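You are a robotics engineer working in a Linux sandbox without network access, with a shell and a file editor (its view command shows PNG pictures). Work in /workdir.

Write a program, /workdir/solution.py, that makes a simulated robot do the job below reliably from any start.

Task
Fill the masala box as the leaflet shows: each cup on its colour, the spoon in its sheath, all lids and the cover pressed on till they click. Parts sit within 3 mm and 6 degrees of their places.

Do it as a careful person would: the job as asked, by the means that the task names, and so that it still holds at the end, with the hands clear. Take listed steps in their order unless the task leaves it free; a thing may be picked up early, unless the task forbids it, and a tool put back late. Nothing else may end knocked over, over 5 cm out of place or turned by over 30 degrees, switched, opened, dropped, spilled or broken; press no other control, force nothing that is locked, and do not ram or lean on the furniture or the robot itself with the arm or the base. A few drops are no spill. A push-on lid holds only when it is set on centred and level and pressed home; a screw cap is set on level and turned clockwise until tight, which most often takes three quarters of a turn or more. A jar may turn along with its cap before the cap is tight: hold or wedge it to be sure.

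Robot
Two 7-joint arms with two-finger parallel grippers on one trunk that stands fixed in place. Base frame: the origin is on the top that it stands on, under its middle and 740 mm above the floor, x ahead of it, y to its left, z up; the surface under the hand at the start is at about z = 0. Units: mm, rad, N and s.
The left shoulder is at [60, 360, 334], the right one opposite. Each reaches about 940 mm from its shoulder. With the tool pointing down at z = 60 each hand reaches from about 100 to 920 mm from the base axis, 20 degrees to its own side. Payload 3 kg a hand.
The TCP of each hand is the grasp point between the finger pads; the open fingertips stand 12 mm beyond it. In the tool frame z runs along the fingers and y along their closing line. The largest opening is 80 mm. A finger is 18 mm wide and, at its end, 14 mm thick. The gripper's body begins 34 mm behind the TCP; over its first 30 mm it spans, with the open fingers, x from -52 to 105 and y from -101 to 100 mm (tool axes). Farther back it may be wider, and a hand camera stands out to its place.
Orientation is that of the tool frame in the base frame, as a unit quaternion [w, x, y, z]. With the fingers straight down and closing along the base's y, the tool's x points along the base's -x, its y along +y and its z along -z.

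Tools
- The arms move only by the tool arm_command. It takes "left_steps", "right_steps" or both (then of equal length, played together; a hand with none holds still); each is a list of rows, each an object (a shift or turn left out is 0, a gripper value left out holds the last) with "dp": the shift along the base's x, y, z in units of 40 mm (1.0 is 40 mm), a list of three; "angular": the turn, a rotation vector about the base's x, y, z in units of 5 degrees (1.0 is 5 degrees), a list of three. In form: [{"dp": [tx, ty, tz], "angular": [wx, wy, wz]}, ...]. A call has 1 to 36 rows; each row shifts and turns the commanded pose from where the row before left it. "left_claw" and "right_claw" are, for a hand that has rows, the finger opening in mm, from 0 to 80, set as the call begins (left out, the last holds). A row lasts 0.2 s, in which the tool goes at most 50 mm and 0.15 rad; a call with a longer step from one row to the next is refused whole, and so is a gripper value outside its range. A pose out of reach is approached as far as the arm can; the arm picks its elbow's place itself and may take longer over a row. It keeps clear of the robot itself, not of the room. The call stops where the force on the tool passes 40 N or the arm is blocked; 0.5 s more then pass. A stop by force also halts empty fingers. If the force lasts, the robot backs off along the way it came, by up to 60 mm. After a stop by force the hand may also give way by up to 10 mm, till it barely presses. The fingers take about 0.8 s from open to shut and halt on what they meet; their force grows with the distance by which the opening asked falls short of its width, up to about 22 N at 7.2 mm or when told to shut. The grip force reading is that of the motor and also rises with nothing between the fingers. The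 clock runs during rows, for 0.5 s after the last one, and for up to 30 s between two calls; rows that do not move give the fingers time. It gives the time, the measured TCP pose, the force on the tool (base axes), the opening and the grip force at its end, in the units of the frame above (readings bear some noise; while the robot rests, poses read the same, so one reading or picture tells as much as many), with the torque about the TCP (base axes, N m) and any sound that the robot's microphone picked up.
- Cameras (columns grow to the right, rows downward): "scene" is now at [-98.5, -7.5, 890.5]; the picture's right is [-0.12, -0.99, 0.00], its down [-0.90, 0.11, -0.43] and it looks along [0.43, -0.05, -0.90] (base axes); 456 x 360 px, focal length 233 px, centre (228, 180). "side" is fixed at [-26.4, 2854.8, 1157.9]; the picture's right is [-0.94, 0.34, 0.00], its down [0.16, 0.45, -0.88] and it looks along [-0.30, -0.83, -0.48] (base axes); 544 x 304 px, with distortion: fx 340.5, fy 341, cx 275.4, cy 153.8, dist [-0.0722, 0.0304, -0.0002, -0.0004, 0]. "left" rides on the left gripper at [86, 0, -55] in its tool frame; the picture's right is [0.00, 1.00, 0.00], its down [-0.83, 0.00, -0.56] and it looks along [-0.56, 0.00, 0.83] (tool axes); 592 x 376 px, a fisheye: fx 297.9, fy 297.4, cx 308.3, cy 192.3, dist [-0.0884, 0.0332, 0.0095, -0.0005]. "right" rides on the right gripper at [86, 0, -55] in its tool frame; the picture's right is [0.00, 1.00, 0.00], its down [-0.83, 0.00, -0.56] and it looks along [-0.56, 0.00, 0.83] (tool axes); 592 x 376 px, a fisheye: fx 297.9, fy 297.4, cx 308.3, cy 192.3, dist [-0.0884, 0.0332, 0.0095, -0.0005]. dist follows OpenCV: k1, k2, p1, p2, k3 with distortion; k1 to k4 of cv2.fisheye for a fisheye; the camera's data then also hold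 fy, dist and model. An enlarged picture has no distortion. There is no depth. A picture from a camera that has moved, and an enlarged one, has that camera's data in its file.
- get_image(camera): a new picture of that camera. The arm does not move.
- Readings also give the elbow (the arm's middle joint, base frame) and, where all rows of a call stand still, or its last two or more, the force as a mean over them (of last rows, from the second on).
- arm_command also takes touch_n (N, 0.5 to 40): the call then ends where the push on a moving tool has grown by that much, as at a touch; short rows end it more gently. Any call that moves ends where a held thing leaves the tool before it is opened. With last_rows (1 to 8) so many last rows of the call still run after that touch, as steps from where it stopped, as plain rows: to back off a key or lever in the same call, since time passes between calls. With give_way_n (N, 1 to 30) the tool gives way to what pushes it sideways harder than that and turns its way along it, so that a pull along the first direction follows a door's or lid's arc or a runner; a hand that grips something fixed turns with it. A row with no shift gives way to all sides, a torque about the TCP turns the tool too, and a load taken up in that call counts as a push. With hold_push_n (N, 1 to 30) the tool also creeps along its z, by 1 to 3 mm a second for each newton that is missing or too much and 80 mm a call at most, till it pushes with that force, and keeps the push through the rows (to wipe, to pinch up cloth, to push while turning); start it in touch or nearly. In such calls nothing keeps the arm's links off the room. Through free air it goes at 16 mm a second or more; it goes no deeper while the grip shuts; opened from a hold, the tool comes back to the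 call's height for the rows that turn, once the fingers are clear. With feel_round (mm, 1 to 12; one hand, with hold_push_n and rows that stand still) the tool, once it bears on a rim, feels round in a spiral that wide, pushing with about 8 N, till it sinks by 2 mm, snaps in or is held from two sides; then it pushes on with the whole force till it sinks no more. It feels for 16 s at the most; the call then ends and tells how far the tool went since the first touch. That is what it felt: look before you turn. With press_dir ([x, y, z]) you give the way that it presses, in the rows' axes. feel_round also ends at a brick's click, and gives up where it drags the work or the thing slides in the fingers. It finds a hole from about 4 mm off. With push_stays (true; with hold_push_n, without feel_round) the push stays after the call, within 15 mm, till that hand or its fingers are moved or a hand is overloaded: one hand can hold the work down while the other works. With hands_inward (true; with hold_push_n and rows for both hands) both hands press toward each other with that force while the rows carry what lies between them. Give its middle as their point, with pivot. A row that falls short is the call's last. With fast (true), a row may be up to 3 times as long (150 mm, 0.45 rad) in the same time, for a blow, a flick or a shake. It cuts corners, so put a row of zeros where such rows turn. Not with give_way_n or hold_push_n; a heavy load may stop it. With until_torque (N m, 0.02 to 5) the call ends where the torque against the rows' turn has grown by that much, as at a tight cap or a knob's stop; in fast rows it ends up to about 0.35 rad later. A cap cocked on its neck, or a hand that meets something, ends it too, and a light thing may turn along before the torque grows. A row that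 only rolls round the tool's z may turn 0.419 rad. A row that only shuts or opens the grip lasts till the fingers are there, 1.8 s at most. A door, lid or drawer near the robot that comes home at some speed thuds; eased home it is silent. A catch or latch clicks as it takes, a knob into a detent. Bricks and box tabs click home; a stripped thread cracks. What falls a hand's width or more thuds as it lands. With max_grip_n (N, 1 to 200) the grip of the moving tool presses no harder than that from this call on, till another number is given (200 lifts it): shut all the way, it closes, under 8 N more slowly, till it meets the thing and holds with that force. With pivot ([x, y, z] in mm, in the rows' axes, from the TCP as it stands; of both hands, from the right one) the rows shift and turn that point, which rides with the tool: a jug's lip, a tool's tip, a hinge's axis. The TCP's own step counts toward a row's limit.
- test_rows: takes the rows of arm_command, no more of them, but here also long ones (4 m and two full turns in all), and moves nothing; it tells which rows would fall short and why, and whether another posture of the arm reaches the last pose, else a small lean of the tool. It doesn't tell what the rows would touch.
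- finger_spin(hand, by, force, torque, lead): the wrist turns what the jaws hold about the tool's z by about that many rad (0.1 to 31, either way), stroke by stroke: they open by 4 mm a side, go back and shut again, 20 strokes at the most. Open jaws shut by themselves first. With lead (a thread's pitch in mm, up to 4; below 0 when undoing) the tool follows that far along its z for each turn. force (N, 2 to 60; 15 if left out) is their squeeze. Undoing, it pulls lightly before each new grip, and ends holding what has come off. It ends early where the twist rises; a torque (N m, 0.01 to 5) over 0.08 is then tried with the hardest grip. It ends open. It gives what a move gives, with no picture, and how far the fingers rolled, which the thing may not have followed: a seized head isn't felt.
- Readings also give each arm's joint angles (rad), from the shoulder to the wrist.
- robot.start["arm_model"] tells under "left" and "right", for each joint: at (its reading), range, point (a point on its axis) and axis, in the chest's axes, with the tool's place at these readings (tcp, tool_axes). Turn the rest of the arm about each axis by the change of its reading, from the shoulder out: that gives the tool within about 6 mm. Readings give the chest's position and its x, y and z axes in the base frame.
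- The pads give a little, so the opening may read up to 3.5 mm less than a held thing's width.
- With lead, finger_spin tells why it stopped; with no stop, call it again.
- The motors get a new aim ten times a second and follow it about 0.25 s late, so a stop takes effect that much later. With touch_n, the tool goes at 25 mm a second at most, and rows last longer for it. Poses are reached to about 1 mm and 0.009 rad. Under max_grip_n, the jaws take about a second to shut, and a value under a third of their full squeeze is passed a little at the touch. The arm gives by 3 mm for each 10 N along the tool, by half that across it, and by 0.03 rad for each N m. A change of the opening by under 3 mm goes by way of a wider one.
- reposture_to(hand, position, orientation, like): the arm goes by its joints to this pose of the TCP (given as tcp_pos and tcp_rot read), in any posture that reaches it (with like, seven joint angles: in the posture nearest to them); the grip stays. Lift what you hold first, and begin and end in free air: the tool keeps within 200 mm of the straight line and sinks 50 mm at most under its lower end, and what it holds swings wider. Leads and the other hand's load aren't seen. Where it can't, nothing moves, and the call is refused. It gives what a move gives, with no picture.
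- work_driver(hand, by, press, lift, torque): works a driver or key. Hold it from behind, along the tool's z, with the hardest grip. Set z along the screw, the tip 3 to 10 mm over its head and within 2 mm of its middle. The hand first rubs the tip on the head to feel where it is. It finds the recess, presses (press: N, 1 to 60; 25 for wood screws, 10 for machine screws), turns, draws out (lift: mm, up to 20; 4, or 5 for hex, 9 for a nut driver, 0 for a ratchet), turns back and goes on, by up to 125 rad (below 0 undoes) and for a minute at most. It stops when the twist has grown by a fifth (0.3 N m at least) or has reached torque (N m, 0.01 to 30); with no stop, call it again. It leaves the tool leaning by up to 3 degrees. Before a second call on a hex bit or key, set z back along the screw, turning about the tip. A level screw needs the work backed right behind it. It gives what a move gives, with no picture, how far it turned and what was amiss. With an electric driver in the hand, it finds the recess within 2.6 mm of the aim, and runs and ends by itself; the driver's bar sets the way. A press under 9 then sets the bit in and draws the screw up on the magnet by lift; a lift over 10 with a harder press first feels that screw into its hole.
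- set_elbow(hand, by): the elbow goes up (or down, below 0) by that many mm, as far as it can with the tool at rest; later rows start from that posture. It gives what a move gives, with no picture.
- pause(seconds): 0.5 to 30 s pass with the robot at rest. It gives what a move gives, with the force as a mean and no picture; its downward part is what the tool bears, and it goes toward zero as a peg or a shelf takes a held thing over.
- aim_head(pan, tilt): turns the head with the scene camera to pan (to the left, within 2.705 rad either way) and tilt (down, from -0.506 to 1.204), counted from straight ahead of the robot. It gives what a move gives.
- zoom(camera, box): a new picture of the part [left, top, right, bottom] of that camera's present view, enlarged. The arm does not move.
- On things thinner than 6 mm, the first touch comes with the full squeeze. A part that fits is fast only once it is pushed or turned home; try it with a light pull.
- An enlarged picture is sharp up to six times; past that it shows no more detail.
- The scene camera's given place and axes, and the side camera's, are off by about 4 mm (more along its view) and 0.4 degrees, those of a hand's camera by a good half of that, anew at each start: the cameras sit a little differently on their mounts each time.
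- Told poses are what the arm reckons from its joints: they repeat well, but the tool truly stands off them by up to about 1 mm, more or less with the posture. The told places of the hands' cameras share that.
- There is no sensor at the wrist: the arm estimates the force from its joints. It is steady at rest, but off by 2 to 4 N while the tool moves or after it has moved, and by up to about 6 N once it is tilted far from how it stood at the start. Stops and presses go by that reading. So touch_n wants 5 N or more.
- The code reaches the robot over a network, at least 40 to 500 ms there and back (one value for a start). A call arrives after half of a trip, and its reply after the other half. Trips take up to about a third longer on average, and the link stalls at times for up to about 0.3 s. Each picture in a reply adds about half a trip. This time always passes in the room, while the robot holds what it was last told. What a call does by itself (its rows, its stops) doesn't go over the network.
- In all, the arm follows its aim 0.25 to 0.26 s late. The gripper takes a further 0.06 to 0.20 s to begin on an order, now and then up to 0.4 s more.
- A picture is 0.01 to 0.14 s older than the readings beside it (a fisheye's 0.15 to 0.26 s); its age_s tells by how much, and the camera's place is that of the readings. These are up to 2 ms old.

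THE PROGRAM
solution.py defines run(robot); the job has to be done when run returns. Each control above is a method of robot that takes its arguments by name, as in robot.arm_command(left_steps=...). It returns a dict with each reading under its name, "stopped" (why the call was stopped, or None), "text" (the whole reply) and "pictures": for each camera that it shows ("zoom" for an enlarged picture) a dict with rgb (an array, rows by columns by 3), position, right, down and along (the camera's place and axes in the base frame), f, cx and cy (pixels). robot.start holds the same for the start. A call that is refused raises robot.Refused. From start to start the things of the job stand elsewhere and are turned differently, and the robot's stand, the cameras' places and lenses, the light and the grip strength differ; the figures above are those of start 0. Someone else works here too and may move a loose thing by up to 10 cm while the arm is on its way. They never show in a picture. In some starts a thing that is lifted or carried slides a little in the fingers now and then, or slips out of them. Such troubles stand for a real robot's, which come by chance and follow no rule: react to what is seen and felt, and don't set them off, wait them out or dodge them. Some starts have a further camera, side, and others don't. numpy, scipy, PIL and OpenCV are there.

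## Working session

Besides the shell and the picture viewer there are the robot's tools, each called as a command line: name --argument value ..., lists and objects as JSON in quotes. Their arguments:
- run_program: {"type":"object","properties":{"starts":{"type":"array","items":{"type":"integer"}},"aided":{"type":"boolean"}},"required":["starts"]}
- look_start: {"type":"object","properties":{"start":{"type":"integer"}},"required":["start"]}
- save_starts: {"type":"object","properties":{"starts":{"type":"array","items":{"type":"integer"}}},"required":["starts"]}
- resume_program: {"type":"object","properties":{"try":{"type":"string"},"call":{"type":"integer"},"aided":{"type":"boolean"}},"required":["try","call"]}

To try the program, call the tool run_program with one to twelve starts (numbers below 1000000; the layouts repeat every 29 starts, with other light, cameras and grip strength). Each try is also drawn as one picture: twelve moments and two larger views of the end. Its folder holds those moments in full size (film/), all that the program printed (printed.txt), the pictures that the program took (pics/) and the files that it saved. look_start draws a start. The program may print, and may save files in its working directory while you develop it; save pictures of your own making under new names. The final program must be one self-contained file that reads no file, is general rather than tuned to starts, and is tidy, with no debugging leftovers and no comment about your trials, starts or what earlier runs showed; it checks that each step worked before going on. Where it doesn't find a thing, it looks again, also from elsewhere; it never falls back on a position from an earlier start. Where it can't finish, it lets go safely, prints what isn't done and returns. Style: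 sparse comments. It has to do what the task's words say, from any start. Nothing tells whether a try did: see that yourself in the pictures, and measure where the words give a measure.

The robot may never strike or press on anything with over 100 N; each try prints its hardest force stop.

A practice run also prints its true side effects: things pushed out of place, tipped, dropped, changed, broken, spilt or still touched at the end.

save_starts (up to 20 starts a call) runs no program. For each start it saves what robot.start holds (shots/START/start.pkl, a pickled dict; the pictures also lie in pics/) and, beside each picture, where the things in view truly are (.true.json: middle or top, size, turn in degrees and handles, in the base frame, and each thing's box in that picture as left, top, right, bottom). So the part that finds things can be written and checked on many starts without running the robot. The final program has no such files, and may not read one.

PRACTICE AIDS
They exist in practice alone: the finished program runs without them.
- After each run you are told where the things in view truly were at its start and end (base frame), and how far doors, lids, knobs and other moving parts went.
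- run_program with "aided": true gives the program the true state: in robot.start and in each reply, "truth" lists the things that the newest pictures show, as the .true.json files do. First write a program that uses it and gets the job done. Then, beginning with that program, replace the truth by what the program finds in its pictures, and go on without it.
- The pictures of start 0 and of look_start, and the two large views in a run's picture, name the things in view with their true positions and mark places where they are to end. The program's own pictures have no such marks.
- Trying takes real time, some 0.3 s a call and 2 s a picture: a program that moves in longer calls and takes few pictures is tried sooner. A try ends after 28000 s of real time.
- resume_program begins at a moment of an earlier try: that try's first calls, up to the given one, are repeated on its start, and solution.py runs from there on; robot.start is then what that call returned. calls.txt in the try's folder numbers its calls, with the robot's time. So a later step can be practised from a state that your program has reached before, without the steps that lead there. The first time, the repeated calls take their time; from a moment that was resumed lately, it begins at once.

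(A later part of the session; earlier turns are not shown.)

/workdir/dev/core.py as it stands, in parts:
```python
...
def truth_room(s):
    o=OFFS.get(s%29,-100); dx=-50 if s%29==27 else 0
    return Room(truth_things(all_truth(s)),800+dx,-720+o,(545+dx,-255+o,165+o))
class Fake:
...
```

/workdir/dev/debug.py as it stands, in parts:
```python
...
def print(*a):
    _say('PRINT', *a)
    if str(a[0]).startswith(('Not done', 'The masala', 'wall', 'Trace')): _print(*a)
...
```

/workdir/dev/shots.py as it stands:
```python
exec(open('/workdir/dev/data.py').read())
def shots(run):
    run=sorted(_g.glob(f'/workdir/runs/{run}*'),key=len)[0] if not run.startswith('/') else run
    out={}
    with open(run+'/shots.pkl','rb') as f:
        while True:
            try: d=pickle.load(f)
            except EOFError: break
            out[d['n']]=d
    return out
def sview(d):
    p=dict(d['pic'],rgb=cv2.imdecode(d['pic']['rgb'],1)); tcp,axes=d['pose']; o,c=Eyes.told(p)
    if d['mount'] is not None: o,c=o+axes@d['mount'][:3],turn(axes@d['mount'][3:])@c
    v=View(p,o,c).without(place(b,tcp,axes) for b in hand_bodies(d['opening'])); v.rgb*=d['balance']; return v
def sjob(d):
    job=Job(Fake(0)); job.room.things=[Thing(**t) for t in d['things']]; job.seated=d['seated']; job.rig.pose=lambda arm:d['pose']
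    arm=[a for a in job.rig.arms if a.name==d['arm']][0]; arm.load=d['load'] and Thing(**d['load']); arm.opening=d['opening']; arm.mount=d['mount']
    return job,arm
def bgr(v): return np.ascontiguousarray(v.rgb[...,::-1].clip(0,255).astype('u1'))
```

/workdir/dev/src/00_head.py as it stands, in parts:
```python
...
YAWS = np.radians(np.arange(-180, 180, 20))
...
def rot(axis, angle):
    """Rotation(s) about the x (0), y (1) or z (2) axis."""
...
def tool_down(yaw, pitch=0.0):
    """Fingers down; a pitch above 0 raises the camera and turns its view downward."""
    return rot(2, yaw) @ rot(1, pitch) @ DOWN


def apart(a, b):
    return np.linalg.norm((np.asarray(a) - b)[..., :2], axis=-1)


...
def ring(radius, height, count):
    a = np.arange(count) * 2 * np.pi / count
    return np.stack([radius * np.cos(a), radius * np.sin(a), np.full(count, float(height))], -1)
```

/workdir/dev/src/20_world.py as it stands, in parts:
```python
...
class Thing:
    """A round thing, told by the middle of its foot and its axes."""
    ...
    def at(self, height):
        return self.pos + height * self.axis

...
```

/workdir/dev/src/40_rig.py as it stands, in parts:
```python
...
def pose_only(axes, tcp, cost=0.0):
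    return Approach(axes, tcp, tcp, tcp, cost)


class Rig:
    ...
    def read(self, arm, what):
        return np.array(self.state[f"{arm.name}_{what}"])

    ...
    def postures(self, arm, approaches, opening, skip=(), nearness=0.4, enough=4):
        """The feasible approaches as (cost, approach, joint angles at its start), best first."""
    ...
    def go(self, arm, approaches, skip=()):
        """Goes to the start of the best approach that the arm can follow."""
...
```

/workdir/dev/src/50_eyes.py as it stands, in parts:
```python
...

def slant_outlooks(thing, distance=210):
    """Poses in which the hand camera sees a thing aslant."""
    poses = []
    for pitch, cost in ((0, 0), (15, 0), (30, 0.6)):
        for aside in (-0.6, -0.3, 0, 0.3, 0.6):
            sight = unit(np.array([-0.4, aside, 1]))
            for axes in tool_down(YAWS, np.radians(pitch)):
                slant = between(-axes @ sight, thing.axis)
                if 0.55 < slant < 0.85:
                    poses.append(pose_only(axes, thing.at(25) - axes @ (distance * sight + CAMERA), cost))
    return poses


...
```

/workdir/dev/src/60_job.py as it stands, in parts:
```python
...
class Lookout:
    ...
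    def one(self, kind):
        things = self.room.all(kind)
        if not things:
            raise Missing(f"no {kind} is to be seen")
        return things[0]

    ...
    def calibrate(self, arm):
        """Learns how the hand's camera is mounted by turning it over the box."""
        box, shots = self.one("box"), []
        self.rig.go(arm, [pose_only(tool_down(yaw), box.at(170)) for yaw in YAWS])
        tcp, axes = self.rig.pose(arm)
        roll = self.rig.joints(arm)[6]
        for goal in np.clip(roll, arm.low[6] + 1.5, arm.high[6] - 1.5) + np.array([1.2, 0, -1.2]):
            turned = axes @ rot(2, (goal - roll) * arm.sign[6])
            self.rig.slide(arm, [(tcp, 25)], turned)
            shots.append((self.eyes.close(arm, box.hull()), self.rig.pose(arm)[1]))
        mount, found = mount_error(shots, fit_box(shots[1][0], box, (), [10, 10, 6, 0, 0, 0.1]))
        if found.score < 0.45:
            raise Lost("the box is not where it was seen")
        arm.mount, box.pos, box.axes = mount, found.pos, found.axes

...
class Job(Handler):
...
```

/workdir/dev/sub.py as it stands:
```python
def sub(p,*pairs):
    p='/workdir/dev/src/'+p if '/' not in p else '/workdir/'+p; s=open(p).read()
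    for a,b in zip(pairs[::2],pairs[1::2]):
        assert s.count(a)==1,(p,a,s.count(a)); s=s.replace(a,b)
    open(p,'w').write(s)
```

run_program --starts '[501,502,503,504,505,506,507,508,509,510]' --aided true

```text
start 501: the program ran to its end; ended at 1599 s after 1258 calls; force stops 0; side effects: none; picture: runs/032_start501/film.png
truly, at the start (base frame, mm): masala box middle [391.0, -175.0, 33.0], turned -96.0 degrees; salt cup middle [496.0, -5.0, 26.0], turned -8.0 degrees; turmeric cup middle [391.0, 87.0, 31.0], turned 76.0 degrees; pepper cup middle [586.0, 168.0, 19.0], turned -110.0 degrees; chilli cup middle [160.0, 127.0, 19.0], turned -23.0 degrees; cardamom cup middle [521.0, 251.0, 31.0], turned 4.0 degrees; coriander cup middle [171.0, 225.0, 19.0], turned 152.0 degrees; fenugreek cup middle [174.0, 34.0, 19.0], turned 96.0 degrees; spice spoon middle [252.0, 45.0, 41.0], turned -90.0 degrees; cup lid middle [377.0, 211.0, 24.0], turned -113.0 degrees; cup lid middle [493.0, 343.0, 12.0], turned 88.0 degrees; cup lid middle [218.0, -79.0, 12.0], turned -151.0 degrees; cup lid middle [242.0, 330.0, 12.0], turned 25.0 degrees; cup lid middle [171.0, -178.0, 12.0], turned 92.0 degrees; cup lid middle [443.0, -345.0, 24.0], turned -65.0 degrees; cup lid middle [230.0, -588.0, 22.0], turned 31.0 degrees
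truly, at the end (base frame, mm): masala box middle [391.0, -175.0, 33.0], turned -96.0 degrees; salt cup middle [496.0, -6.0, 26.0], turned -8.0 degrees; turmeric cup middle [391.0, 87.0, 31.0], turned 76.0 degrees; pepper cup middle [586.0, 168.0, 19.0], turned -110.0 degrees; chilli cup middle [160.0, 127.0, 19.0], turned -23.0 degrees; cardamom cup middle [521.0, 251.0, 31.0], turned 4.0 degrees; coriander cup middle [171.0, 225.0, 19.0], turned 152.0 degrees; fenugreek cup middle [174.0, 34.0, 19.0], turned 96.0 degrees; spice spoon middle [302.0, 149.0, 16.0], turned -52.0 degrees; cup lid middle [377.0, 211.0, 24.0], turned -113.0 degrees; cup lid middle [493.0, 343.0, 12.0], turned 88.0 degrees; cup lid middle [218.0, -79.0, 12.0], turned -151.0 degrees; cup lid middle [242.0, 330.0, 12.0], turned 25.0 degrees; cup lid middle [171.0, -178.0, 12.0], turned 92.0 degrees; cup lid middle [443.0, -345.0, 24.0], turned -65.0 degrees; cup lid middle [230.0, -588.0, 22.0], turned 31.0 degrees
Not done: spoon in its sheath; salt cup capped and seated; chilli cup capped and seated; pepper cup capped and seated; cardamom cup capped and seated; turmeric cup capped and seated; fenugreek cup capped and seated; coriander cup capped and seated; cover pressed on
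wall 2560 cpu 339 calls 1258 rss 194

start 502: the program ran to its end; ended at 1310 s after 1090 calls; force stops 0; side effects: none; picture: runs/032_start502/film.png
truly, at the start (base frame, mm): masala box middle [381.0, -124.0, 33.0], turned -88.0 degrees; salt cup middle [504.0, 69.0, 31.0], turned 85.0 degrees; turmeric cup middle [408.0, 55.0, 31.0], turned -90.0 degrees; pepper cup middle [487.0, 155.0, 31.0], turned -90.0 degrees; chilli cup middle [572.0, 292.0, 19.0], turned 31.0 degrees; cardamom cup middle [436.0, 257.0, 31.0], turned 76.0 degrees; coriander cup middle [573.0, 204.0, 19.0], turned -144.0 degrees; fenugreek cup middle [188.0, 38.0, 19.0], turned -170.0 degrees; spice spoon middle [252.0, 45.0, 41.0], turned -90.0 degrees; cup lid middle [323.0, 50.0, 24.0], turned -3.0 degrees; cup lid middle [345.0, 355.0, 12.0], turned 127.0 degrees; cup lid middle [173.0, 288.0, 12.0], turned 121.0 degrees; cup lid middle [203.0, 139.0, 20.0], turned -109.0 degrees; cup lid middle [207.0, -461.0, 22.0], turned 85.0 degrees; cup lid middle [223.0, -271.0, 18.0], turned 91.0 degrees; window cover middle [442.0, -549.0, 29.0], turned 87.0 degrees
truly, at the end (base frame, mm): masala box middle [381.0, -124.0, 33.0], turned -88.0 degrees; salt cup middle [504.0, 69.0, 31.0], turned 85.0 degrees; turmeric cup middle [408.0, 55.0, 31.0], turned -90.0 degrees; pepper cup middle [487.0, 155.0, 31.0], turned -90.0 degrees; chilli cup middle [572.0, 292.0, 19.0], turned 31.0 degrees; cardamom cup middle [436.0, 257.0, 31.0], turned 76.0 degrees; coriander cup middle [573.0, 204.0, 19.0], turned -144.0 degrees; fenugreek cup middle [188.0, 38.0, 19.0], turned -170.0 degrees; spice spoon middle [140.0, -144.0, 29.0], turned 11.0 degrees; cup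 lid middle [323.0, 50.0, 24.0], turned -3.0 degrees; cup lid middle [345.0, 355.0, 12.0], turned 127.0 degrees; cup lid middle [173.0, 288.0, 12.0], turned 121.0 degrees; cup lid middle [203.0, 139.0, 20.0], turned -109.0 degrees; cup lid middle [171.0, -543.0, 12.0], turned 90.0 degrees; cup lid middle [207.0, -461.0, 22.0], turned 85.0 degrees; cup lid middle [223.0, -271.0, 18.0], turned 91.0 degrees
Not done: spoon in its sheath; salt cup capped and seated; chilli cup capped and seated; pepper cup capped and seated; cardamom cup capped and seated; turmeric cup capped and seated; fenugreek cup capped and seated; coriander cup capped and seated; cover pressed on
wall 2416 cpu 333 calls 1088 rss 193

start 503: the program ran to its end; ended at 1707 s after 1079 calls; force stops 0; side effects: none; picture: runs/032_start503/film.png
truly, at the start (base frame, mm): masala box middle [372.0, -245.0, 33.0], turned -90.0 degrees; salt cup middle [484.0, -105.0, 26.0], turned 170.0 degrees; turmeric cup middle [318.0, 236.0, 19.0], turned -7.0 degrees; pepper cup middle [527.0, 235.0, 19.0], turned -14.0 degrees; chilli cup middle [486.0, 65.0, 31.0], turned -120.0 degrees; cardamom cup middle [587.0, 143.0, 19.0], turned -174.0 degrees; coriander cup middle [330.0, 138.0, 31.0], turned 159.0 degrees; fenugreek cup middle [390.0, 236.0, 19.0], turned 6.0 degrees; spice spoon middle [252.0, -55.0, 41.0], turned -90.0 degrees; cup lid middle [333.0, -67.0, 24.0], turned 92.0 degrees; cup lid middle [161.0, 185.0, 12.0], turned 102.0 degrees; cup lid middle [166.0, 71.0, 12.0], turned -63.0 degrees; cup lid middle [384.0, 19.0, 24.0], turned 52.0 degrees; cup lid middle [188.0, -328.0, 12.0], turned -139.0 degrees; cup lid middle [155.0, -637.0, 12.0], turned 42.0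 degrees; cup lid middle [302.0, -728.0, 12.0], turned 167.0 degrees
truly, at the end (base frame, mm): masala box middle [373.0, -245.0, 33.0], turned -90.0 degrees; salt cup middle [373.0, -245.0, 23.0], turned 149.0 degrees; turmeric cup middle [373.0, -309.0, 23.0], turned 62.0 degrees; pepper cup middle [428.0, -277.0, 23.0], turned 146.0 degrees; chilli cup middle [428.0, -213.0, 23.0], turned -130.0 degrees; cardamom cup middle [372.0, -180.0, 23.0], turned 37.0 degrees; coriander cup middle [330.0, 138.0, 31.0], turned 159.0 degrees; fenugreek cup middle [317.0, -277.0, 23.0], turned 56.0 degrees; spice spoon middle [458.0, -245.0, 33.0], turned -91.0 degrees; cup lid middle [222.0, 18.0, 24.0], turned -21.0 degrees; cup lid middle [372.0, -180.0, 46.0], turned -90.0 degrees; cup lid middle [428.0, -277.0, 46.0], turned 117.0 degrees; cup lid middle [373.0, -245.0, 46.0], turned 72.0 degrees; cup lid middle [317.0, -277.0, 46.0], turned -128.0 degrees; cup lid middle [373.0, -309.0, 46.0], turned -158.0 degrees; cup lid middle [428.0, -213.0, 46.0], turned -103.0 degrees
Not done: coriander cup capped and seated; cover pressed on
wall 2719 cpu 447 calls 1079 rss 286

start 504: the program ran to its end; ended at 1395 s after 1047 calls; force stops 0; side effects: none; picture: runs/032_start504/film.png
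truly, at the start (base frame, mm): masala box middle [214.0, -20.0, 33.0], turned -2.0 degrees; salt cup middle [459.0, -37.0, 19.0], turned -52.0 degrees; turmeric cup middle [278.0, 260.0, 31.0], turned -129.0 degrees; pepper cup middle [334.0, 371.0, 31.0], turned -85.0 degrees; chilli cup middle [294.0, 448.0, 19.0], turned 74.0 degrees; cardamom cup middle [487.0, 355.0, 31.0], turned -90.0 degrees; coriander cup middle [459.0, 446.0, 19.0], turned 110.0 degrees; fenugreek cup middle [170.0, 234.0, 19.0], turned 65.0 degrees; spice spoon middle [252.0, 145.0, 41.0], turned -90.0 degrees; cup lid middle [572.0, 361.0, 12.0], turned -92.0 degrees; cup lid middle [579.0, 280.0, 12.0], turned -77.0 degrees; cup lid middle [191.0, 433.0, 12.0], turned -29.0 degrees; cup lid middle [187.0, 147.0, 18.0], turned 23.0 degrees; cup lid middle [277.0, -212.0, 24.0], turned 168.0 degrees; cup lid middle [162.0, -247.0, 12.0], turned 74.0 degrees; window cover middle [436.0, -404.0, 30.0], turned -80.0 degrees
truly, at the end (base frame, mm): masala box middle [214.0, -20.0, 33.0], turned -2.0 degrees; salt cup middle [459.0, -37.0, 19.0], turned -52.0 degrees; turmeric cup middle [278.0, 260.0, 31.0], turned -129.0 degrees; pepper cup middle [334.0, 371.0, 31.0], turned -85.0 degrees; chilli cup middle [294.0, 448.0, 19.0], turned 74.0 degrees; cardamom cup middle [487.0, 355.0, 31.0], turned -90.0 degrees; coriander cup middle [459.0, 446.0, 19.0], turned 110.0 degrees; fenugreek cup middle [170.0, 234.0, 19.0], turned 65.0 degrees; spice spoon middle [473.0, 173.0, 16.0], turned -98.0 degrees; cup lid middle [572.0, 361.0, 12.0], turned -92.0 degrees; cup lid middle [579.0, 280.0, 12.0], turned -77.0 degrees; cup lid middle [191.0, 433.0, 12.0], turned -29.0 degrees; cup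 lid middle [187.0, 147.0, 18.0], turned 23.0 degrees; cup lid middle [277.0, -212.0, 24.0], turned 168.0 degrees; cup lid middle [162.0, -247.0, 12.0], turned 74.0 degrees; cup lid middle [197.0, -483.0, 18.0], turned 175.0 degrees
Not done: spoon in its sheath; salt cup capped and seated; chilli cup capped and seated; pepper cup capped and seated; cardamom cup capped and seated; turmeric cup capped and seated; fenugreek cup capped and seated; coriander cup capped and seated; cover pressed on
wall 2317 cpu 306 calls 1047 rss 195

start 505: the program ran to its end; ended at 1646 s after 1030 calls; force stops 0; side effects: none; picture: runs/032_start505/film.png
truly, at the start (base frame, mm): masala box middle [401.0, -172.0, 33.0], turned -104.0 degrees; salt cup middle [173.0, 59.0, 19.0], turned -8.0 degrees; turmeric cup middle [412.0, -8.0, 25.0], turned 83.0 degrees; pepper cup middle [526.0, 149.0, 31.0], turned -36.0 degrees; chilli cup middle [420.0, 83.0, 31.0], turned 133.0 degrees; cardamom cup middle [570.0, 237.0, 19.0], turned -75.0 degrees; coriander cup middle [429.0, 249.0, 31.0], turned -74.0 degrees; fenugreek cup middle [259.0, 341.0, 19.0], turned 146.0 degrees; spice spoon middle [252.0, 45.0, 41.0], turned -90.0 degrees; cup lid middle [399.0, 345.0, 12.0], turned -89.0 degrees; cup lid middle [329.0, 177.0, 24.0], turned -90.0 degrees; cup lid middle [174.0, 245.0, 12.0], turned 98.0 degrees; cup lid middle [189.0, -25.0, 12.0], turned 152.0 degrees; cup lid middle [200.0, -135.0, 12.0], turned 172.0 degrees; cup lid middle [246.0, -362.0, 24.0], turned 179.0 degrees; window cover middle [389.0, -462.0, 30.0], turned 174.0 degrees
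truly, at the end (base frame, mm): masala box middle [401.0, -172.0, 33.0], turned -104.0 degrees; salt cup middle [400.0, -172.0, 23.0], turned 9.0 degrees; turmeric cup middle [385.0, -234.0, 23.0], turned 70.0 degrees; pepper cup middle [448.0, -216.0, 23.0], turned -81.0 degrees; chilli cup middle [463.0, -154.0, 23.0], turned -20.0 degrees; cardamom cup middle [416.0, -109.0, 23.0], turned -169.0 degrees; coriander cup middle [355.0, -134.0, 32.0], turned -165.0 degrees; fenugreek cup middle [339.0, -190.0, 23.0], turned -84.0 degrees; spice spoon middle [483.0, -192.0, 33.0], turned -102.0 degrees; cup lid middle [416.0, -109.0, 46.0], turned 92.0 degrees; cup lid middle [400.0, -172.0, 46.0], turned -138.0 degrees; cup lid middle [339.0, -190.0, 46.0], turned -132.0 degrees; cup lid middle [448.0, -216.0, 46.0], turned 106.0 degrees; cup lid middle [463.0, -154.0, 46.0], turned 29.0 degrees; cup lid middle [350.0, -111.0, 34.0], turned 37.0 degrees; cup lid middle [385.0, -234.0, 46.0], turned -33.0 degrees
Not done: coriander cup capped and seated; cover pressed on
wall 2749 cpu 511 calls 1030 rss 287

start 506: the program ran to its end; ended at 1356 s after 1125 calls; force stops 0; side effects: none; picture: runs/032_start506/film.png
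truly, at the start (base frame, mm): masala box middle [388.0, -191.0, 33.0], turned -87.0 degrees; salt cup middle [346.0, 192.0, 31.0], turned -163.0 degrees; turmeric cup middle [169.0, 0.0, 19.0], turned 83.0 degrees; pepper cup middle [303.0, 77.0, 31.0], turned 138.0 degrees; chilli cup middle [408.0, 105.0, 31.0], turned -90.0 degrees; cardamom cup middle [483.0, 283.0, 19.0], turned 164.0 degrees; coriander cup middle [383.0, 289.0, 19.0], turned 165.0 degrees; fenugreek cup middle [200.0, -110.0, 19.0], turned -177.0 degrees; spice spoon middle [252.0, -5.0, 41.0], turned -90.0 degrees; cup lid middle [229.0, 295.0, 12.0], turned -153.0 degrees; cup lid middle [402.0, -30.0, 24.0], turned 101.0 degrees; cup lid middle [181.0, 91.0, 12.0], turned -140.0 degrees; cup lid middle [532.0, 191.0, 23.0], turned 175.0 degrees; cup lid middle [152.0, -447.0, 12.0], turned -116.0 degrees; cup lid middle [224.0, -302.0, 12.0], turned 78.0 degrees; cup lid middle [220.0, -595.0, 24.0], turned -119.0 degrees
truly, at the end (base frame, mm): masala box middle [388.0, -191.0, 33.0], turned -87.0 degrees; salt cup middle [346.0, 192.0, 31.0], turned -163.0 degrees; turmeric cup middle [169.0, 0.0, 19.0], turned 83.0 degrees; pepper cup middle [303.0, 77.0, 31.0], turned 138.0 degrees; chilli cup middle [408.0, 105.0, 31.0], turned -90.0 degrees; cardamom cup middle [483.0, 283.0, 19.0], turned 164.0 degrees; coriander cup middle [383.0, 289.0, 19.0], turned 165.0 degrees; fenugreek cup middle [200.0, -110.0, 19.0], turned -177.0 degrees; spice spoon middle [221.0, -11.0, 16.0], turned 65.0 degrees; cup lid middle [229.0, 295.0, 12.0], turned -153.0 degrees; cup lid middle [402.0, -30.0, 24.0], turned 101.0 degrees; cup lid middle [181.0, 91.0, 12.0], turned -140.0 degrees;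 cup lid middle [532.0, 191.0, 23.0], turned 175.0 degrees; cup lid middle [152.0, -447.0, 12.0], turned -116.0 degrees; cup lid middle [224.0, -302.0, 12.0], turned 78.0 degrees; cup lid middle [220.0, -595.0, 24.0], turned -119.0 degrees
Not done: spoon in its sheath; salt cup capped and seated; chilli cup capped and seated; pepper cup capped and seated; cardamom cup capped and seated; turmeric cup capped and seated; fenugreek cup capped and seated; coriander cup capped and seated; cover pressed on
wall 2438 cpu 321 calls 1124 rss 198

start 507: the program ran to its end; ended at 1327 s after 1079 calls; force stops 0; side effects: none; picture: runs/032_start507/film.png
truly, at the start (base frame, mm): masala box middle [377.0, -273.0, 33.0], turned -84.0 degrees; salt cup middle [410.0, 44.0, 31.0], turned 80.0 degrees; turmeric cup middle [170.0, -115.0, 19.0], turned 83.0 degrees; pepper cup middle [349.0, -99.0, 28.0], turned 147.0 degrees; chilli cup middle [283.0, 244.0, 19.0], turned -41.0 degrees; cardamom cup middle [489.0, -83.0, 31.0], turned -117.0 degrees; coriander cup middle [483.0, 138.0, 31.0], turned 135.0 degrees; fenugreek cup middle [545.0, 226.0, 19.0], turned 156.0 degrees; spice spoon middle [252.0, -55.0, 41.0], turned -90.0 degrees; cup lid middle [377.0, 151.0, 24.0], turned -71.0 degrees; cup lid middle [413.0, 240.0, 12.0], turned 170.0 degrees; cup lid middle [259.0, 136.0, 24.0], turned -145.0 degrees; cup lid middle [157.0, 179.0, 12.0], turned -60.0 degrees; cup lid middle [155.0, -454.0, 12.0], turned 92.0 degrees; cup lid middle [191.0, -354.0, 12.0], turned -29.0 degrees; cup lid middle [263.0, -740.0, 12.0], turned 94.0 degrees
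truly, at the end (base frame, mm): masala box middle [377.0, -273.0, 33.0], turned -84.0 degrees; salt cup middle [410.0, 44.0, 31.0], turned 80.0 degrees; turmeric cup middle [170.0, -115.0, 19.0], turned 83.0 degrees; pepper cup middle [349.0, -99.0, 28.0], turned 147.0 degrees; chilli cup middle [283.0, 244.0, 19.0], turned -41.0 degrees; cardamom cup middle [489.0, -83.0, 31.0], turned -117.0 degrees; coriander cup middle [483.0, 138.0, 31.0], turned 135.0 degrees; fenugreek cup middle [545.0, 226.0, 19.0], turned 156.0 degrees; spice spoon middle [395.0, 389.0, 29.0], turned 9.0 degrees; cup lid middle [377.0, 151.0, 24.0], turned -71.0 degrees; cup lid middle [413.0, 240.0, 12.0], turned 170.0 degrees; cup lid middle [259.0, 136.0, 24.0], turned -145.0 degrees; cup lid middle [157.0, 179.0, 12.0], turned -60.0 degrees; cup lid middle [155.0, -454.0, 12.0], turned 92.0 degrees; cup lid middle [191.0, -354.0, 12.0], turned -29.0 degrees; cup lid middle [263.0, -740.0, 12.0], turned 94.0 degrees
Not done: spoon in its sheath; salt cup capped and seated; chilli cup capped and seated; pepper cup capped and seated; cardamom cup capped and seated; turmeric cup capped and seated; fenugreek cup capped and seated; coriander cup capped and seated; cover pressed on
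wall 2331 cpu 325 calls 1079 rss 196

start 508: the program ran to its end; ended at 680 s after 650 calls; force stops 0; side effects: none; picture: runs/032_start508/film.png
truly, at the start (base frame, mm): masala box middle [334.0, -256.0, 33.0], turned 15.0 degrees; salt cup middle [562.0, 36.0, 19.0], turned 80.0 degrees; turmeric cup middle [174.0, 72.0, 19.0], turned -19.0 degrees; pepper cup middle [324.0, 229.0, 19.0], turned -127.0 degrees; chilli cup middle [463.0, -19.0, 31.0], turned -19.0 degrees; cardamom cup middle [545.0, 147.0, 25.0], turned -150.0 degrees; coriander cup middle [378.0, 75.0, 31.0], turned 6.0 degrees; fenugreek cup middle [374.0, -64.0, 31.0], turned 76.0 degrees; spice spoon middle [252.0, -55.0, 41.0], turned -90.0 degrees; cup lid middle [177.0, 194.0, 12.0], turned 88.0 degrees; cup lid middle [268.0, 59.0, 24.0], turned 57.0 degrees; cup lid middle [458.0, 241.0, 12.0], turned -43.0 degrees; cup lid middle [193.0, -46.0, 19.0], turned 77.0 degrees; cup lid middle [164.0, -488.0, 12.0], turned 45.0 degrees; cup lid middle [341.0, -450.0, 24.0], turned -102.0 degrees; cup lid middle [265.0, -680.0, 24.0], turned -104.0 degrees
truly, at the end (base frame, mm): masala box middle [334.0, -256.0, 33.0], turned 15.0 degrees; salt cup middle [562.0, 36.0, 19.0], turned 80.0 degrees; turmeric cup middle [174.0, 72.0, 19.0], turned -19.0 degrees; pepper cup middle [324.0, 229.0, 19.0], turned -127.0 degrees; chilli cup middle [463.0, -19.0, 31.0], turned -19.0 degrees; cardamom cup middle [545.0, 147.0, 25.0], turned -150.0 degrees; coriander cup middle [378.0, 75.0, 31.0], turned 6.0 degrees; fenugreek cup middle [374.0, -64.0, 31.0], turned 76.0 degrees; spice spoon middle [252.0, -55.0, 41.0], turned -90.0 degrees; cup lid middle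 [177.0, 194.0, 12.0], turned 88.0 degrees; cup lid middle [268.0, 59.0, 24.0], turned 57.0 degrees; cup lid middle [458.0, 241.0, 12.0], turned -43.0 degrees; cup lid middle [193.0, -46.0, 19.0], turned 77.0 degrees; cup lid middle [164.0, -488.0, 12.0], turned 45.0 degrees; cup lid middle [341.0, -450.0, 24.0], turned -102.0 degrees; cup lid middle [265.0, -680.0, 24.0], turned -104.0 degrees
Not done: cameras checked; spoon in its sheath; salt cup capped and seated; chilli cup capped and seated; pepper cup capped and seated; cardamom cup capped and seated; turmeric cup capped and seated; fenugreek cup capped and seated; coriander cup capped and seated; cover pressed on
wall 1672 cpu 268 calls 650 rss 189

start 509: the program ran to its end; ended at 1376 s after 1069 calls; force stops 0; side effects: none; picture: runs/032_start509/film.png
truly, at the start (base frame, mm): masala box middle [389.0, -159.0, 33.0], turned 178.0 degrees; salt cup middle [487.0, 5.0, 31.0], turned -90.0 degrees; turmeric cup middle [208.0, -82.0, 19.0], turned 130.0 degrees; pepper cup middle [414.0, 109.0, 31.0], turned 74.0 degrees; chilli cup middle [324.0, -5.0, 31.0], turned -166.0 degrees; cardamom cup middle [487.0, 205.0, 31.0], turned -90.0 degrees; coriander cup middle [325.0, 221.0, 31.0], turned -178.0 degrees; fenugreek cup middle [583.0, 141.0, 19.0], turned 65.0 degrees; spice spoon middle [252.0, -5.0, 41.0], turned -90.0 degrees; cup lid middle [487.0, 291.0, 12.0], turned -49.0 degrees; cup lid middle [323.0, 119.0, 24.0], turned 118.0 degrees; cup lid middle [207.0, 243.0, 19.0], turned -46.0 degrees; cup lid middle [224.0, 59.0, 24.0], turned -2.0 degrees; cup lid middle [196.0, -219.0, 12.0], turned -31.0 degrees; cup lid middle [344.0, -315.0, 20.0], turned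 91.0 degrees; cup lid middle [299.0, -653.0, 12.0], turned 144.0 degrees
truly, at the end (base frame, mm): masala box middle [389.0, -159.0, 33.0], turned 178.0 degrees; salt cup middle [487.0, 5.0, 31.0], turned -90.0 degrees; turmeric cup middle [208.0, -82.0, 19.0], turned 130.0 degrees; pepper cup middle [414.0, 109.0, 31.0], turned 74.0 degrees; chilli cup middle [324.0, -5.0, 31.0], turned -166.0 degrees; cardamom cup middle [487.0, 205.0, 31.0], turned -90.0 degrees; coriander cup middle [325.0, 221.0, 31.0], turned -178.0 degrees; fenugreek cup middle [583.0, 141.0, 19.0], turned 65.0 degrees; spice spoon middle [218.0, 415.0, 4.0], turned 45.0 degrees; cup lid middle [487.0, 291.0, 12.0], turned -49.0 degrees; cup lid middle [323.0, 119.0, 24.0], turned 118.0 degrees; cup lid middle [207.0, 243.0, 19.0], turned -46.0 degrees; cup lid middle [224.0, 59.0, 24.0], turned -2.0 degrees; cup lid middle [196.0, -219.0, 12.0], turned -31.0 degrees; cup lid middle [344.0, -315.0, 20.0], turned 91.0 degrees; cup lid middle [299.0, -653.0, 12.0], turned 144.0 degrees
Not done: spoon in its sheath; salt cup capped and seated; chilli cup capped and seated; pepper cup capped and seated; cardamom cup capped and seated; turmeric cup capped and seated; fenugreek cup capped and seated; coriander cup capped and seated; cover pressed on
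wall 2443 cpu 323 calls 1065 rss 193

start 510: the program ran to its end; ended at 1327 s after 790 calls; force stops 0; side effects: none; picture: runs/032_start510/film.png
truly, at the start (base frame, mm): masala box middle [366.0, -117.0, 33.0], turned 2.0 degrees; salt cup middle [563.0, 196.0, 19.0], turned 55.0 degrees; turmeric cup middle [363.0, 331.0, 19.0], turned 169.0 degrees; pepper cup middle [517.0, 341.0, 19.0], turned -52.0 degrees; chilli cup middle [176.0, 205.0, 19.0], turned -98.0 degrees; cardamom cup middle [468.0, 145.0, 31.0], turned 47.0 degrees; coriander cup middle [265.0, 334.0, 19.0], turned 24.0 degrees; fenugreek cup middle [308.0, 68.0, 31.0], turned -36.0 degrees; cup lid middle [192.0, 73.0, 18.0], turned -103.0 degrees; cup lid middle [375.0, 225.0, 24.0], turned 173.0 degrees; cup lid middle [398.0, 49.0, 24.0], turned 104.0 degrees; cup lid middle [195.0, -30.0, 12.0], turned -133.0 degrees; cup lid middle [230.0, -419.0, 24.0], turned -27.0 degrees; cup lid middle [271.0, -604.0, 20.0], turned 36.0 degrees; window cover middle [412.0, -407.0, 30.0], turned 0.0 degrees; masala leaflet middle [642.0, -145.0, 133.0], turned -90.0 degrees
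truly, at the end (base frame, mm): masala box middle [365.0, -117.0, 33.0], turned 2.0 degrees; salt cup middle [366.0, -117.0, 23.0], turned 47.0 degrees; turmeric cup middle [430.0, -114.0, 23.0], turned -159.0 degrees; pepper cup middle [394.0, -60.0, 23.0], turned -180.0 degrees; chilli cup middle [332.0, -63.0, 23.0], turned 60.0 degrees; cardamom cup middle [302.0, -119.0, 23.0], turned 39.0 degrees; coriander cup middle [336.0, -173.0, 23.0], turned 97.0 degrees; fenugreek cup middle [400.0, -171.0, 23.0], turned 39.0 degrees; spice spoon middle [362.0, -31.0, 33.0], turned 6.0 degrees; cup lid middle [430.0, -114.0, 46.0], turned -131.0 degrees; cup lid middle [302.0, -119.0, 46.0], turned -73.0 degrees; cup lid middle [366.0, -117.0, 46.0], turned 107.0 degrees; cup lid middle [394.0, -60.0, 46.0], turned 119.0 degrees; cup lid middle [336.0, -173.0, 46.0], turned 68.0 degrees; cup lid middle [400.0, -171.0, 46.0], turned 150.0 degrees; cup lid middle [332.0, -63.0, 46.0], turned 145.0 degrees
The masala box is filled and closed.
wall 1958 cpu 224 calls 790 rss 290
```

```bash
cd /workdir; grep -vE "^        <(cup|lid|holder|spoon|cover)" runs/032_start508/log.txt | cut -c1-190 | head -24; for r in 501 502 504 506 507 509; do echo == $r; sed -n '/DROP/,/survey ()/p' runs/032_start$r/log.txt | grep -v "clear_hands\|SLIP\|-> 25\|-> 4[45]\|slipped\|retrieve" | head -12 | cut -c1-170 | sed 's/  */ /g'; done
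```

```text
[  0   0] PLAN {('spoon', 0): 'gate', ('lid', 0): 'table', ('lid', 6): 'near', ('capped', 3): 'table', ('capped', 4): 'gate', ('cover', 7): 'box'}
[  0   0] survey ()
[ 77  71] survey -> None 
        <box [ 333.3 -258.    -4.8] t0.0 y105.4 s0.80>
[ 89  94] calibrate -> None left [-1.4 -1.5  2.7] [ 1.1 -0.8  0.3]
[ 91  99] PRINT cameras checked: the right arm cannot get there
[ 91  99] clear_hands ()
[ 91  99] PRINT cameras checked: the right arm cannot get there
[ 91  99] clear_hands ()
[ 91  99] survey ()
[161 166] survey -> None 
        <box [ 333.8 -257.8   -5.6] t0.0 y105.2 s0.81>
[161 166] PRINT cameras checked: the right arm cannot get there
[161 166] clear_hands ()
[161 166] survey ()
[234 240] survey -> None 
        <box [ 333.4 -257.7   -4.7] t0.0 y105.4 s0.81>
[234 240] PRINT cameras checked: the right arm cannot get there
[234 240] clear_hands ()
[234 240] survey ()
[300 312] survey -> None 
        <box [ 333.5 -257.8   -4.7] t0.0 y105.4 s0.80>
[300 312] PRINT cameras checked: the right arm cannot get there
[300 312] clear_hands ()
== 501
[ 94 119] DROP spoon table [285.3 135. 146.6]
[ 98 125] grip -> 26.0 
[108 129] find_fallen -> <spoon [284. 141. 16.] t90.0 y49.7 s0.51> err [ 0.8 0.1 -0. ] tilt 90 yaw 50.0
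[108 129] shift ((<spoon [284. 141. 16.] t90.0 y49.7 s0.51>))
[108 129] choose -> (None, None, None) 
[108 129] choose -> (right, <spoon [-39.6 0. 29.9] t115.0 y180.0 s0.00>, <spoon [284. 141. 16.] t90.0 y49.7 s0.51>) pitch 65
[108 129] pick (right, <spoon [-39.6 0. 29.9] t115.0 y180.0 s0.00>, <spoon [284. 141. 16.] t90.0 y49.7 s0.51>)
[109 138] grip -> 28.5 
[115 147] measure -> <spoon [284.6 142.4 16. ] t90.0 y51.2 s0.36> err [ 0.8 2. -0. ] tilt 90 yaw 50.0
[118 151] lower -> 1.2 way [315. 180.2 26.4] lean 25 yaw -129 off [ 0.8 -0.3 1.2] F [-0.1 1. 2.5]
[119 153] grip -> 3.5 
[120 155] grip -> 27.5 
== 502
[ 99 126] DROP spoon table [ 140.2 -145.1 135.1]
[103 132] grip -> 26.0 
[115 141] find_fallen -> <spoon [156.7 30.2 4. ] t90.0 y-0.4 s0.39> err [ 45.7 174. -25. ] tilt 0 yaw 101.0
[115 141] shift ((<spoon [156.7 30.2 4. ] t90.0 y-0.4 s0.39>))
[115 141] choose -> (None, None, None) 
[115 141] choose -> (None, None, None) 
[115 141] PRINT picking up what fell: the spoon is out of reach
[125 150] find_fallen -> None err [-0.2 1.4 81.3] tilt 0 yaw 101.0
[134 160] find_fallen -> <spoon [216.9 31. 4. ] t90.0 y-169.8 s0.42> err [ 48.4 169.8 -25. ] tilt 0 yaw 101.0
[134 160] shift ((<spoon [216.9 31. 4. ] t90.0 y-169.8 s0.42>))
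[134 160] choose -> (None, None, None) 
[134 160] choose -> (None, None, None) 
== 504
[ 98 139] DROP spoon table [444.9 179.9 146.5]
[102 145] grip -> 26.0 
[112 148] find_fallen -> <spoon [527.9 112. 4. ] t90.0 y175.4 s0.37> err [ 26. -58.6 -12. ] tilt 90 yaw -8.0
[112 148] shift ((<spoon [527.9 112. 4. ] t90.0 y175.4 s0.37>))
[112 148] choose -> (None, None, None) 
[112 148] choose -> (right, <spoon [-39.6 -0. 29.9] t115.0 y-0.0 s0.00>, <spoon [527.9 112. 4. ] t90.0 y175.4 s0.37>) pitch 65
[112 148] pick (right, <spoon [-39.6 -0. 29.9] t115.0 y-0.0 s0.00>, <spoon [527.9 112. 4. ] t90.0 y175.4 s0.37>)
[116 160] measure -> None 
[116 160] PRINT picking up what fell: the spoon is not as it seemed
[127 166] find_fallen -> <spoon [445. 173.3 16. ] t90.0 y-6.2 s0.45> err [ 0.9 -2.8 -0. ] tilt 90 yaw -8.0
[127 166] shift ((<spoon [445. 173.3 16. ] t90.0 y-6.2 s0.45>))
[127 166] choose -> (None, None, None) 
== 506
[106 129] DROP spoon table [364.7 420.8 134.5]
[110 134] grip -> 26.0 
[116 140] find_fallen -> <spoon [341.2 451.4 4. ] t90.0 y145.7 s0.59> err [-0.7 -0.2 1. ] tilt 92 yaw 146.0
[116 140] shift ((<spoon [341.2 451.4 4. ] t90.0 y145.7 s0.59>))
[116 140] choose -> (None, None, None) 
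[116 140] choose -> (left, <spoon [-39.6 0. 29.9] t115.0 y180.0 s0.00>, <spoon [341.2 451.4 4. ] t90.0 y145.7 s0.59>) pitch 65
[116 140] pick (left, <spoon [-39.6 0. 29.9] t115.0 y180.0 s0.00>, <spoon [341.2 451.4 4. ] t90.0 y145.7 s0.59>)
[121 149] measure -> <spoon [341.3 451.8 4. ] t90.0 y145.6 s0.44> err [-0.6 0.2 1. ] tilt 92 yaw 146.0
[124 154] lower -> 0.7 way [301.3 479.2 14.4] lean 25 yaw -34 off [-1. -0.7 0.6] F [0.4 0.8 1.1]
[125 155] grip -> 15.6 
[126 157] put_down (left)
[126 157] REFUSED left reposture_to was refused: it found no way there; nothing moved [-1.88, 0.28, 0.66, 2.77, -2.37, -0.35, 0.57] [-1.11, 0.29, 0.88, 2.59, -1.4, 
== 507
[111 141] DROP spoon table [394.8 385.5 135.6]
[115 147] grip -> 26.0 
[124 152] find_fallen -> <spoon [135.8 413.3 4. ] t90.0 y-1.6 s0.38> err [-230.2 23.5 -25. ] tilt 0 yaw 99.0
[124 152] shift ((<spoon [135.8 413.3 4. ] t90.0 y-1.6 s0.38>))
[124 152] choose -> (None, None, None) 
[124 152] choose -> (None, None, None) 
[124 152] PRINT picking up what fell: the spoon is out of reach
[132 161] find_fallen -> <spoon [361.5 409.1 4. ] t90.0 y0.9 s0.38> err [ -4.5 20.6 -25. ] tilt 0 yaw 99.0
[132 161] shift ((<spoon [361.5 409.1 4. ] t90.0 y0.9 s0.38>))
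[132 161] choose -> (None, None, None) 
[132 161] choose -> (left, <spoon [-39.6 -0. 29.9] t115.0 y-0.0 s0.00>, <spoon [361.5 409.1 4. ] t90.0 y0.9 s0.38>) pitch 65
[132 161] pick (left, <spoon [-39.6 -0. 29.9] t115.0 y-0.0 s0.00>, <spoon [361.5 409.1 4. ] t90.0 y0.9 s0.38>)
== 509
[ 99 138] DROP spoon table [245.3 385.2 134.9]
[103 144] grip -> 26.0 
[117 158] find_fallen -> <spoon [237.5 394.7 4. ] t90.0 y134.1 s0.47> err [-0.7 0.6 -0. ] tilt 90 yaw 135.0
[117 158] shift ((<spoon [237.5 394.7 4. ] t90.0 y134.1 s0.47>))
[117 158] choose -> (None, None, None) 
[117 158] choose -> (None, None, None) 
[117 158] PRINT picking up what fell: the spoon is out of reach
[128 173] find_fallen -> <spoon [237.8 393.8 4. ] t90.0 y134.7 s0.45> err [-0.6 -0.6 -0. ] tilt 90 yaw 135.0
[128 173] shift ((<spoon [237.8 393.8 4. ] t90.0 y134.7 s0.45>))
[128 173] choose -> (None, None, None) 
[128 173] choose -> (None, None, None) 
[128 173] PRINT picking up what fell: the spoon is out of reach
```

```bash
cd /workdir; grep -E "<spoon" runs/032_start508/log.txt | cut -c40-190; grep -hE "^        <spoon.*\]$" runs/021_start1001/log.txt runs/032_start50[1-79]/log.txt runs/032_start510/log.txt | sed 's/.*> //' | awk '!s[$0]++' | head -40 | column -c 200; grep -E "REFUSED|UNREACHED" runs/032_start508/log.txt | head -3
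```

```text
 y0.0 s0.62> -885.0 745.0 [ 545. -455.  -15.]
 y0.0 s0.63> -885.0 745.0 [ 545. -460.  -20.]
 y0.0 s0.64> -885.0 745.0 [ 545. -460.  -20.]
 y0.0 s0.67> -890.0 745.0 [ 545. -460.  -20.]
 y0.0 s0.63> -885.0 745.0 [ 545. -460.  -20.]
 y0.0 s0.70> -890.0 745.0 [ 545. -460.  -20.]
 y0.0 s0.59> -885.0 745.0 [ 545. -460.  -20.]
 y0.0 s0.71> -885.0 745.0 [ 545. -460.  -20.]
 y0.0 s0.63> -890.0 745.0 [ 545. -460.  -20.]bash: column: command not found
```

```bash
cd /workdir; cat > dev/t63.py <<'E'
exec(open('/workdir/dev/shots.py').read())
S=shots('032_start508'); d=S[max(n for n in S if n<=91)]
job=Job(Fake(15)); job.room.things=[Thing(**t) for t in d['things']]; job.room.right_wall,job.room.back_wall,job.room.leaflet=-885,745,(545,-455,-15)
arm=job.rig.arms[1]; box=job.one('box'); print(box.pos, job.rig.arms[0].rest)
F=job.rig.postures(arm,[pose_only(tool_down(yaw), box.at(170)) for yaw in YAWS],80)
for c,w,q in F: print(round(c,2),q)
E
python dev/t63.py; sed -n '/\[ 77 /,/\[ 91 .*survey/p' runs/032_start508/log.txt | grep -v "^        <" | cut -c1-200; sed -n 86,94p runs/032_start508/calls.txt
```

```text
[ 333.32 -257.96   -4.81] [-0.54 -0.74  0.    2.26  0.    1.63 -0.54]
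[ 77  71] survey -> None 
[ 89  94] calibrate -> None left [-1.4 -1.5  2.7] [ 1.1 -0.8  0.3]
[ 91  99] PRINT cameras checked: the right arm cannot get there
[ 91  99] clear_hands ()
[ 91  99] PRINT cameras checked: the right arm cannot get there
[ 91  99] clear_hands ()
[ 91  99] survey ()
86 89.3 s zoom
87 92.6 s arm_command
88 93.6 s pause
89 93.7 s zoom
90 96.2 s reposture_to
91 99.0 s reposture_to
92 102.2 s reposture_to
93 103.3 s pause
94 103.3 s get_image
```

```bash
cd /workdir; python - <<'E'
exec(open('/workdir/dev/sub.py').read())
sub('60_job.py','''        self.rig.go(arm, [pose_only(tool_down(yaw), box.at(170)) for yaw in YAWS])
''','''        self.rig.go(arm, poses_over(box))
''')
sub('50_eyes.py','''def slant_outlooks(''','''def poses_over(box):
    """Poses in which the hand camera keeps the box in view while the hand rolls."""
    offsets = np.vstack([ring(0, 170, 1), ring(30, 180, 6), ring(65, 210, 6)])
    return [pose_only(tool_down(yaw), box.pos + offset, np.hypot(*offset[:2]) / 30) for offset in offsets for yaw in YAWS[::2]]


def slant_outlooks(''')
E
cat > dev/t64.py <<'E'
exec(open('/workdir/dev/core.py').read())
R=np.random.default_rng(0)
for s in range(29):
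    job=Job(Fake(0)); job.room=job.rig.room=truth_room(s); box=job.one('box'); p0=box.pos.copy(); line=f'{s} {p0[:2]}'
    for k in range(4):
        box.pos=p0+[0,0,-5]+(k>0)*rot(2,R.uniform(0,7))[:,0]*100
        for arm in job.rig.arms:
            F=job.rig.postures(arm,poses_over(box),80)
            line+=' '+('%.0f'%apart(F[0][1].end,box.pos) if F else 'NONE')
        line+=' |'
    print(line)
E
python dev/t64.py | awk '{printf "%s    ", $0; if (NR%2==0) print ""}'
```

```text
0 [401. -46.] 0 0 | 0 0 | 0 0 | 0 0 |    1 [ 399. -150.] 0 0 | 0 0 | 0 0 | 0 0 |    
2 [ 363. -271.] 0 0 | 0 0 | 0 0 | 0 0 |    3 [ 349. -155.] 0 0 | 0 0 | 0 0 | 0 0 |    
4 [ 397. -188.] 0 0 | 0 65 | 0 0 | 0 30 |    5 [ 407. -167.] 0 0 | 0 0 | 0 0 | 0 0 |    
6 [ 372. -245.] 0 0 | 0 65 | 0 0 | 0 0 |    7 [339. -49.] 0 0 | 0 0 | 0 0 | 0 0 |    
8 [ 391. -175.] 0 0 | 0 0 | 0 65 | 0 0 |    9 [ 381. -124.] 0 0 | 0 0 | 0 0 | 0 0 |    
10 [ 372. -245.] 0 0 | 0 0 | 30 65 | 0 30 |    11 [214. -20.] 0 0 | 0 0 | 0 0 | 0 65 |    
12 [ 401. -172.] 0 0 | 0 0 | 0 0 | 0 0 |    13 [ 387. -192.] 0 0 | 0 0 | 0 0 | 0 0 |    
14 [ 377. -273.] 0 0 | 0 0 | 0 0 | 0 0 |    15 [ 334. -256.] 0 30 | 0 0 | 0 0 | 65 NONE |    
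16 [ 389. -159.] 0 0 | 0 0 | 0 0 | 0 0 |    17 [ 366. -117.] 0 0 | 0 0 | 0 30 | 0 0 |    
18 [ 372. -245.] 0 0 | 0 0 | 30 65 | 0 65 |    19 [ 379. -142.] 0 0 | 0 0 | 0 0 | 0 30 |    
20 [294. -45.] 0 0 | 0 0 | 0 30 | 0 0 |    21 [ 400. -158.] 0 0 | 0 0 | 0 0 | 0 0 |    
22 [ 372. -245.] 0 0 | 0 0 | 0 0 | 0 0 |    23 [390. -72.] 0 0 | 0 0 | 0 0 | 0 0 |    
24 [ 419. -226.] 0 0 | 0 0 | 0 0 | 0 0 |    25 [ 394. -231.] 0 0 | 0 0 | 0 0 | 0 0 |    
26 [ 403. -164.] 0 0 | 0 30 | 0 0 | 0 0 |    27 [ 326. -191.] 0 0 | 0 30 | 30 65 | 0 0 |    
28 [ 372. -145.] 0 0 | 0 0 | 0 0 | 0 65 |    
```

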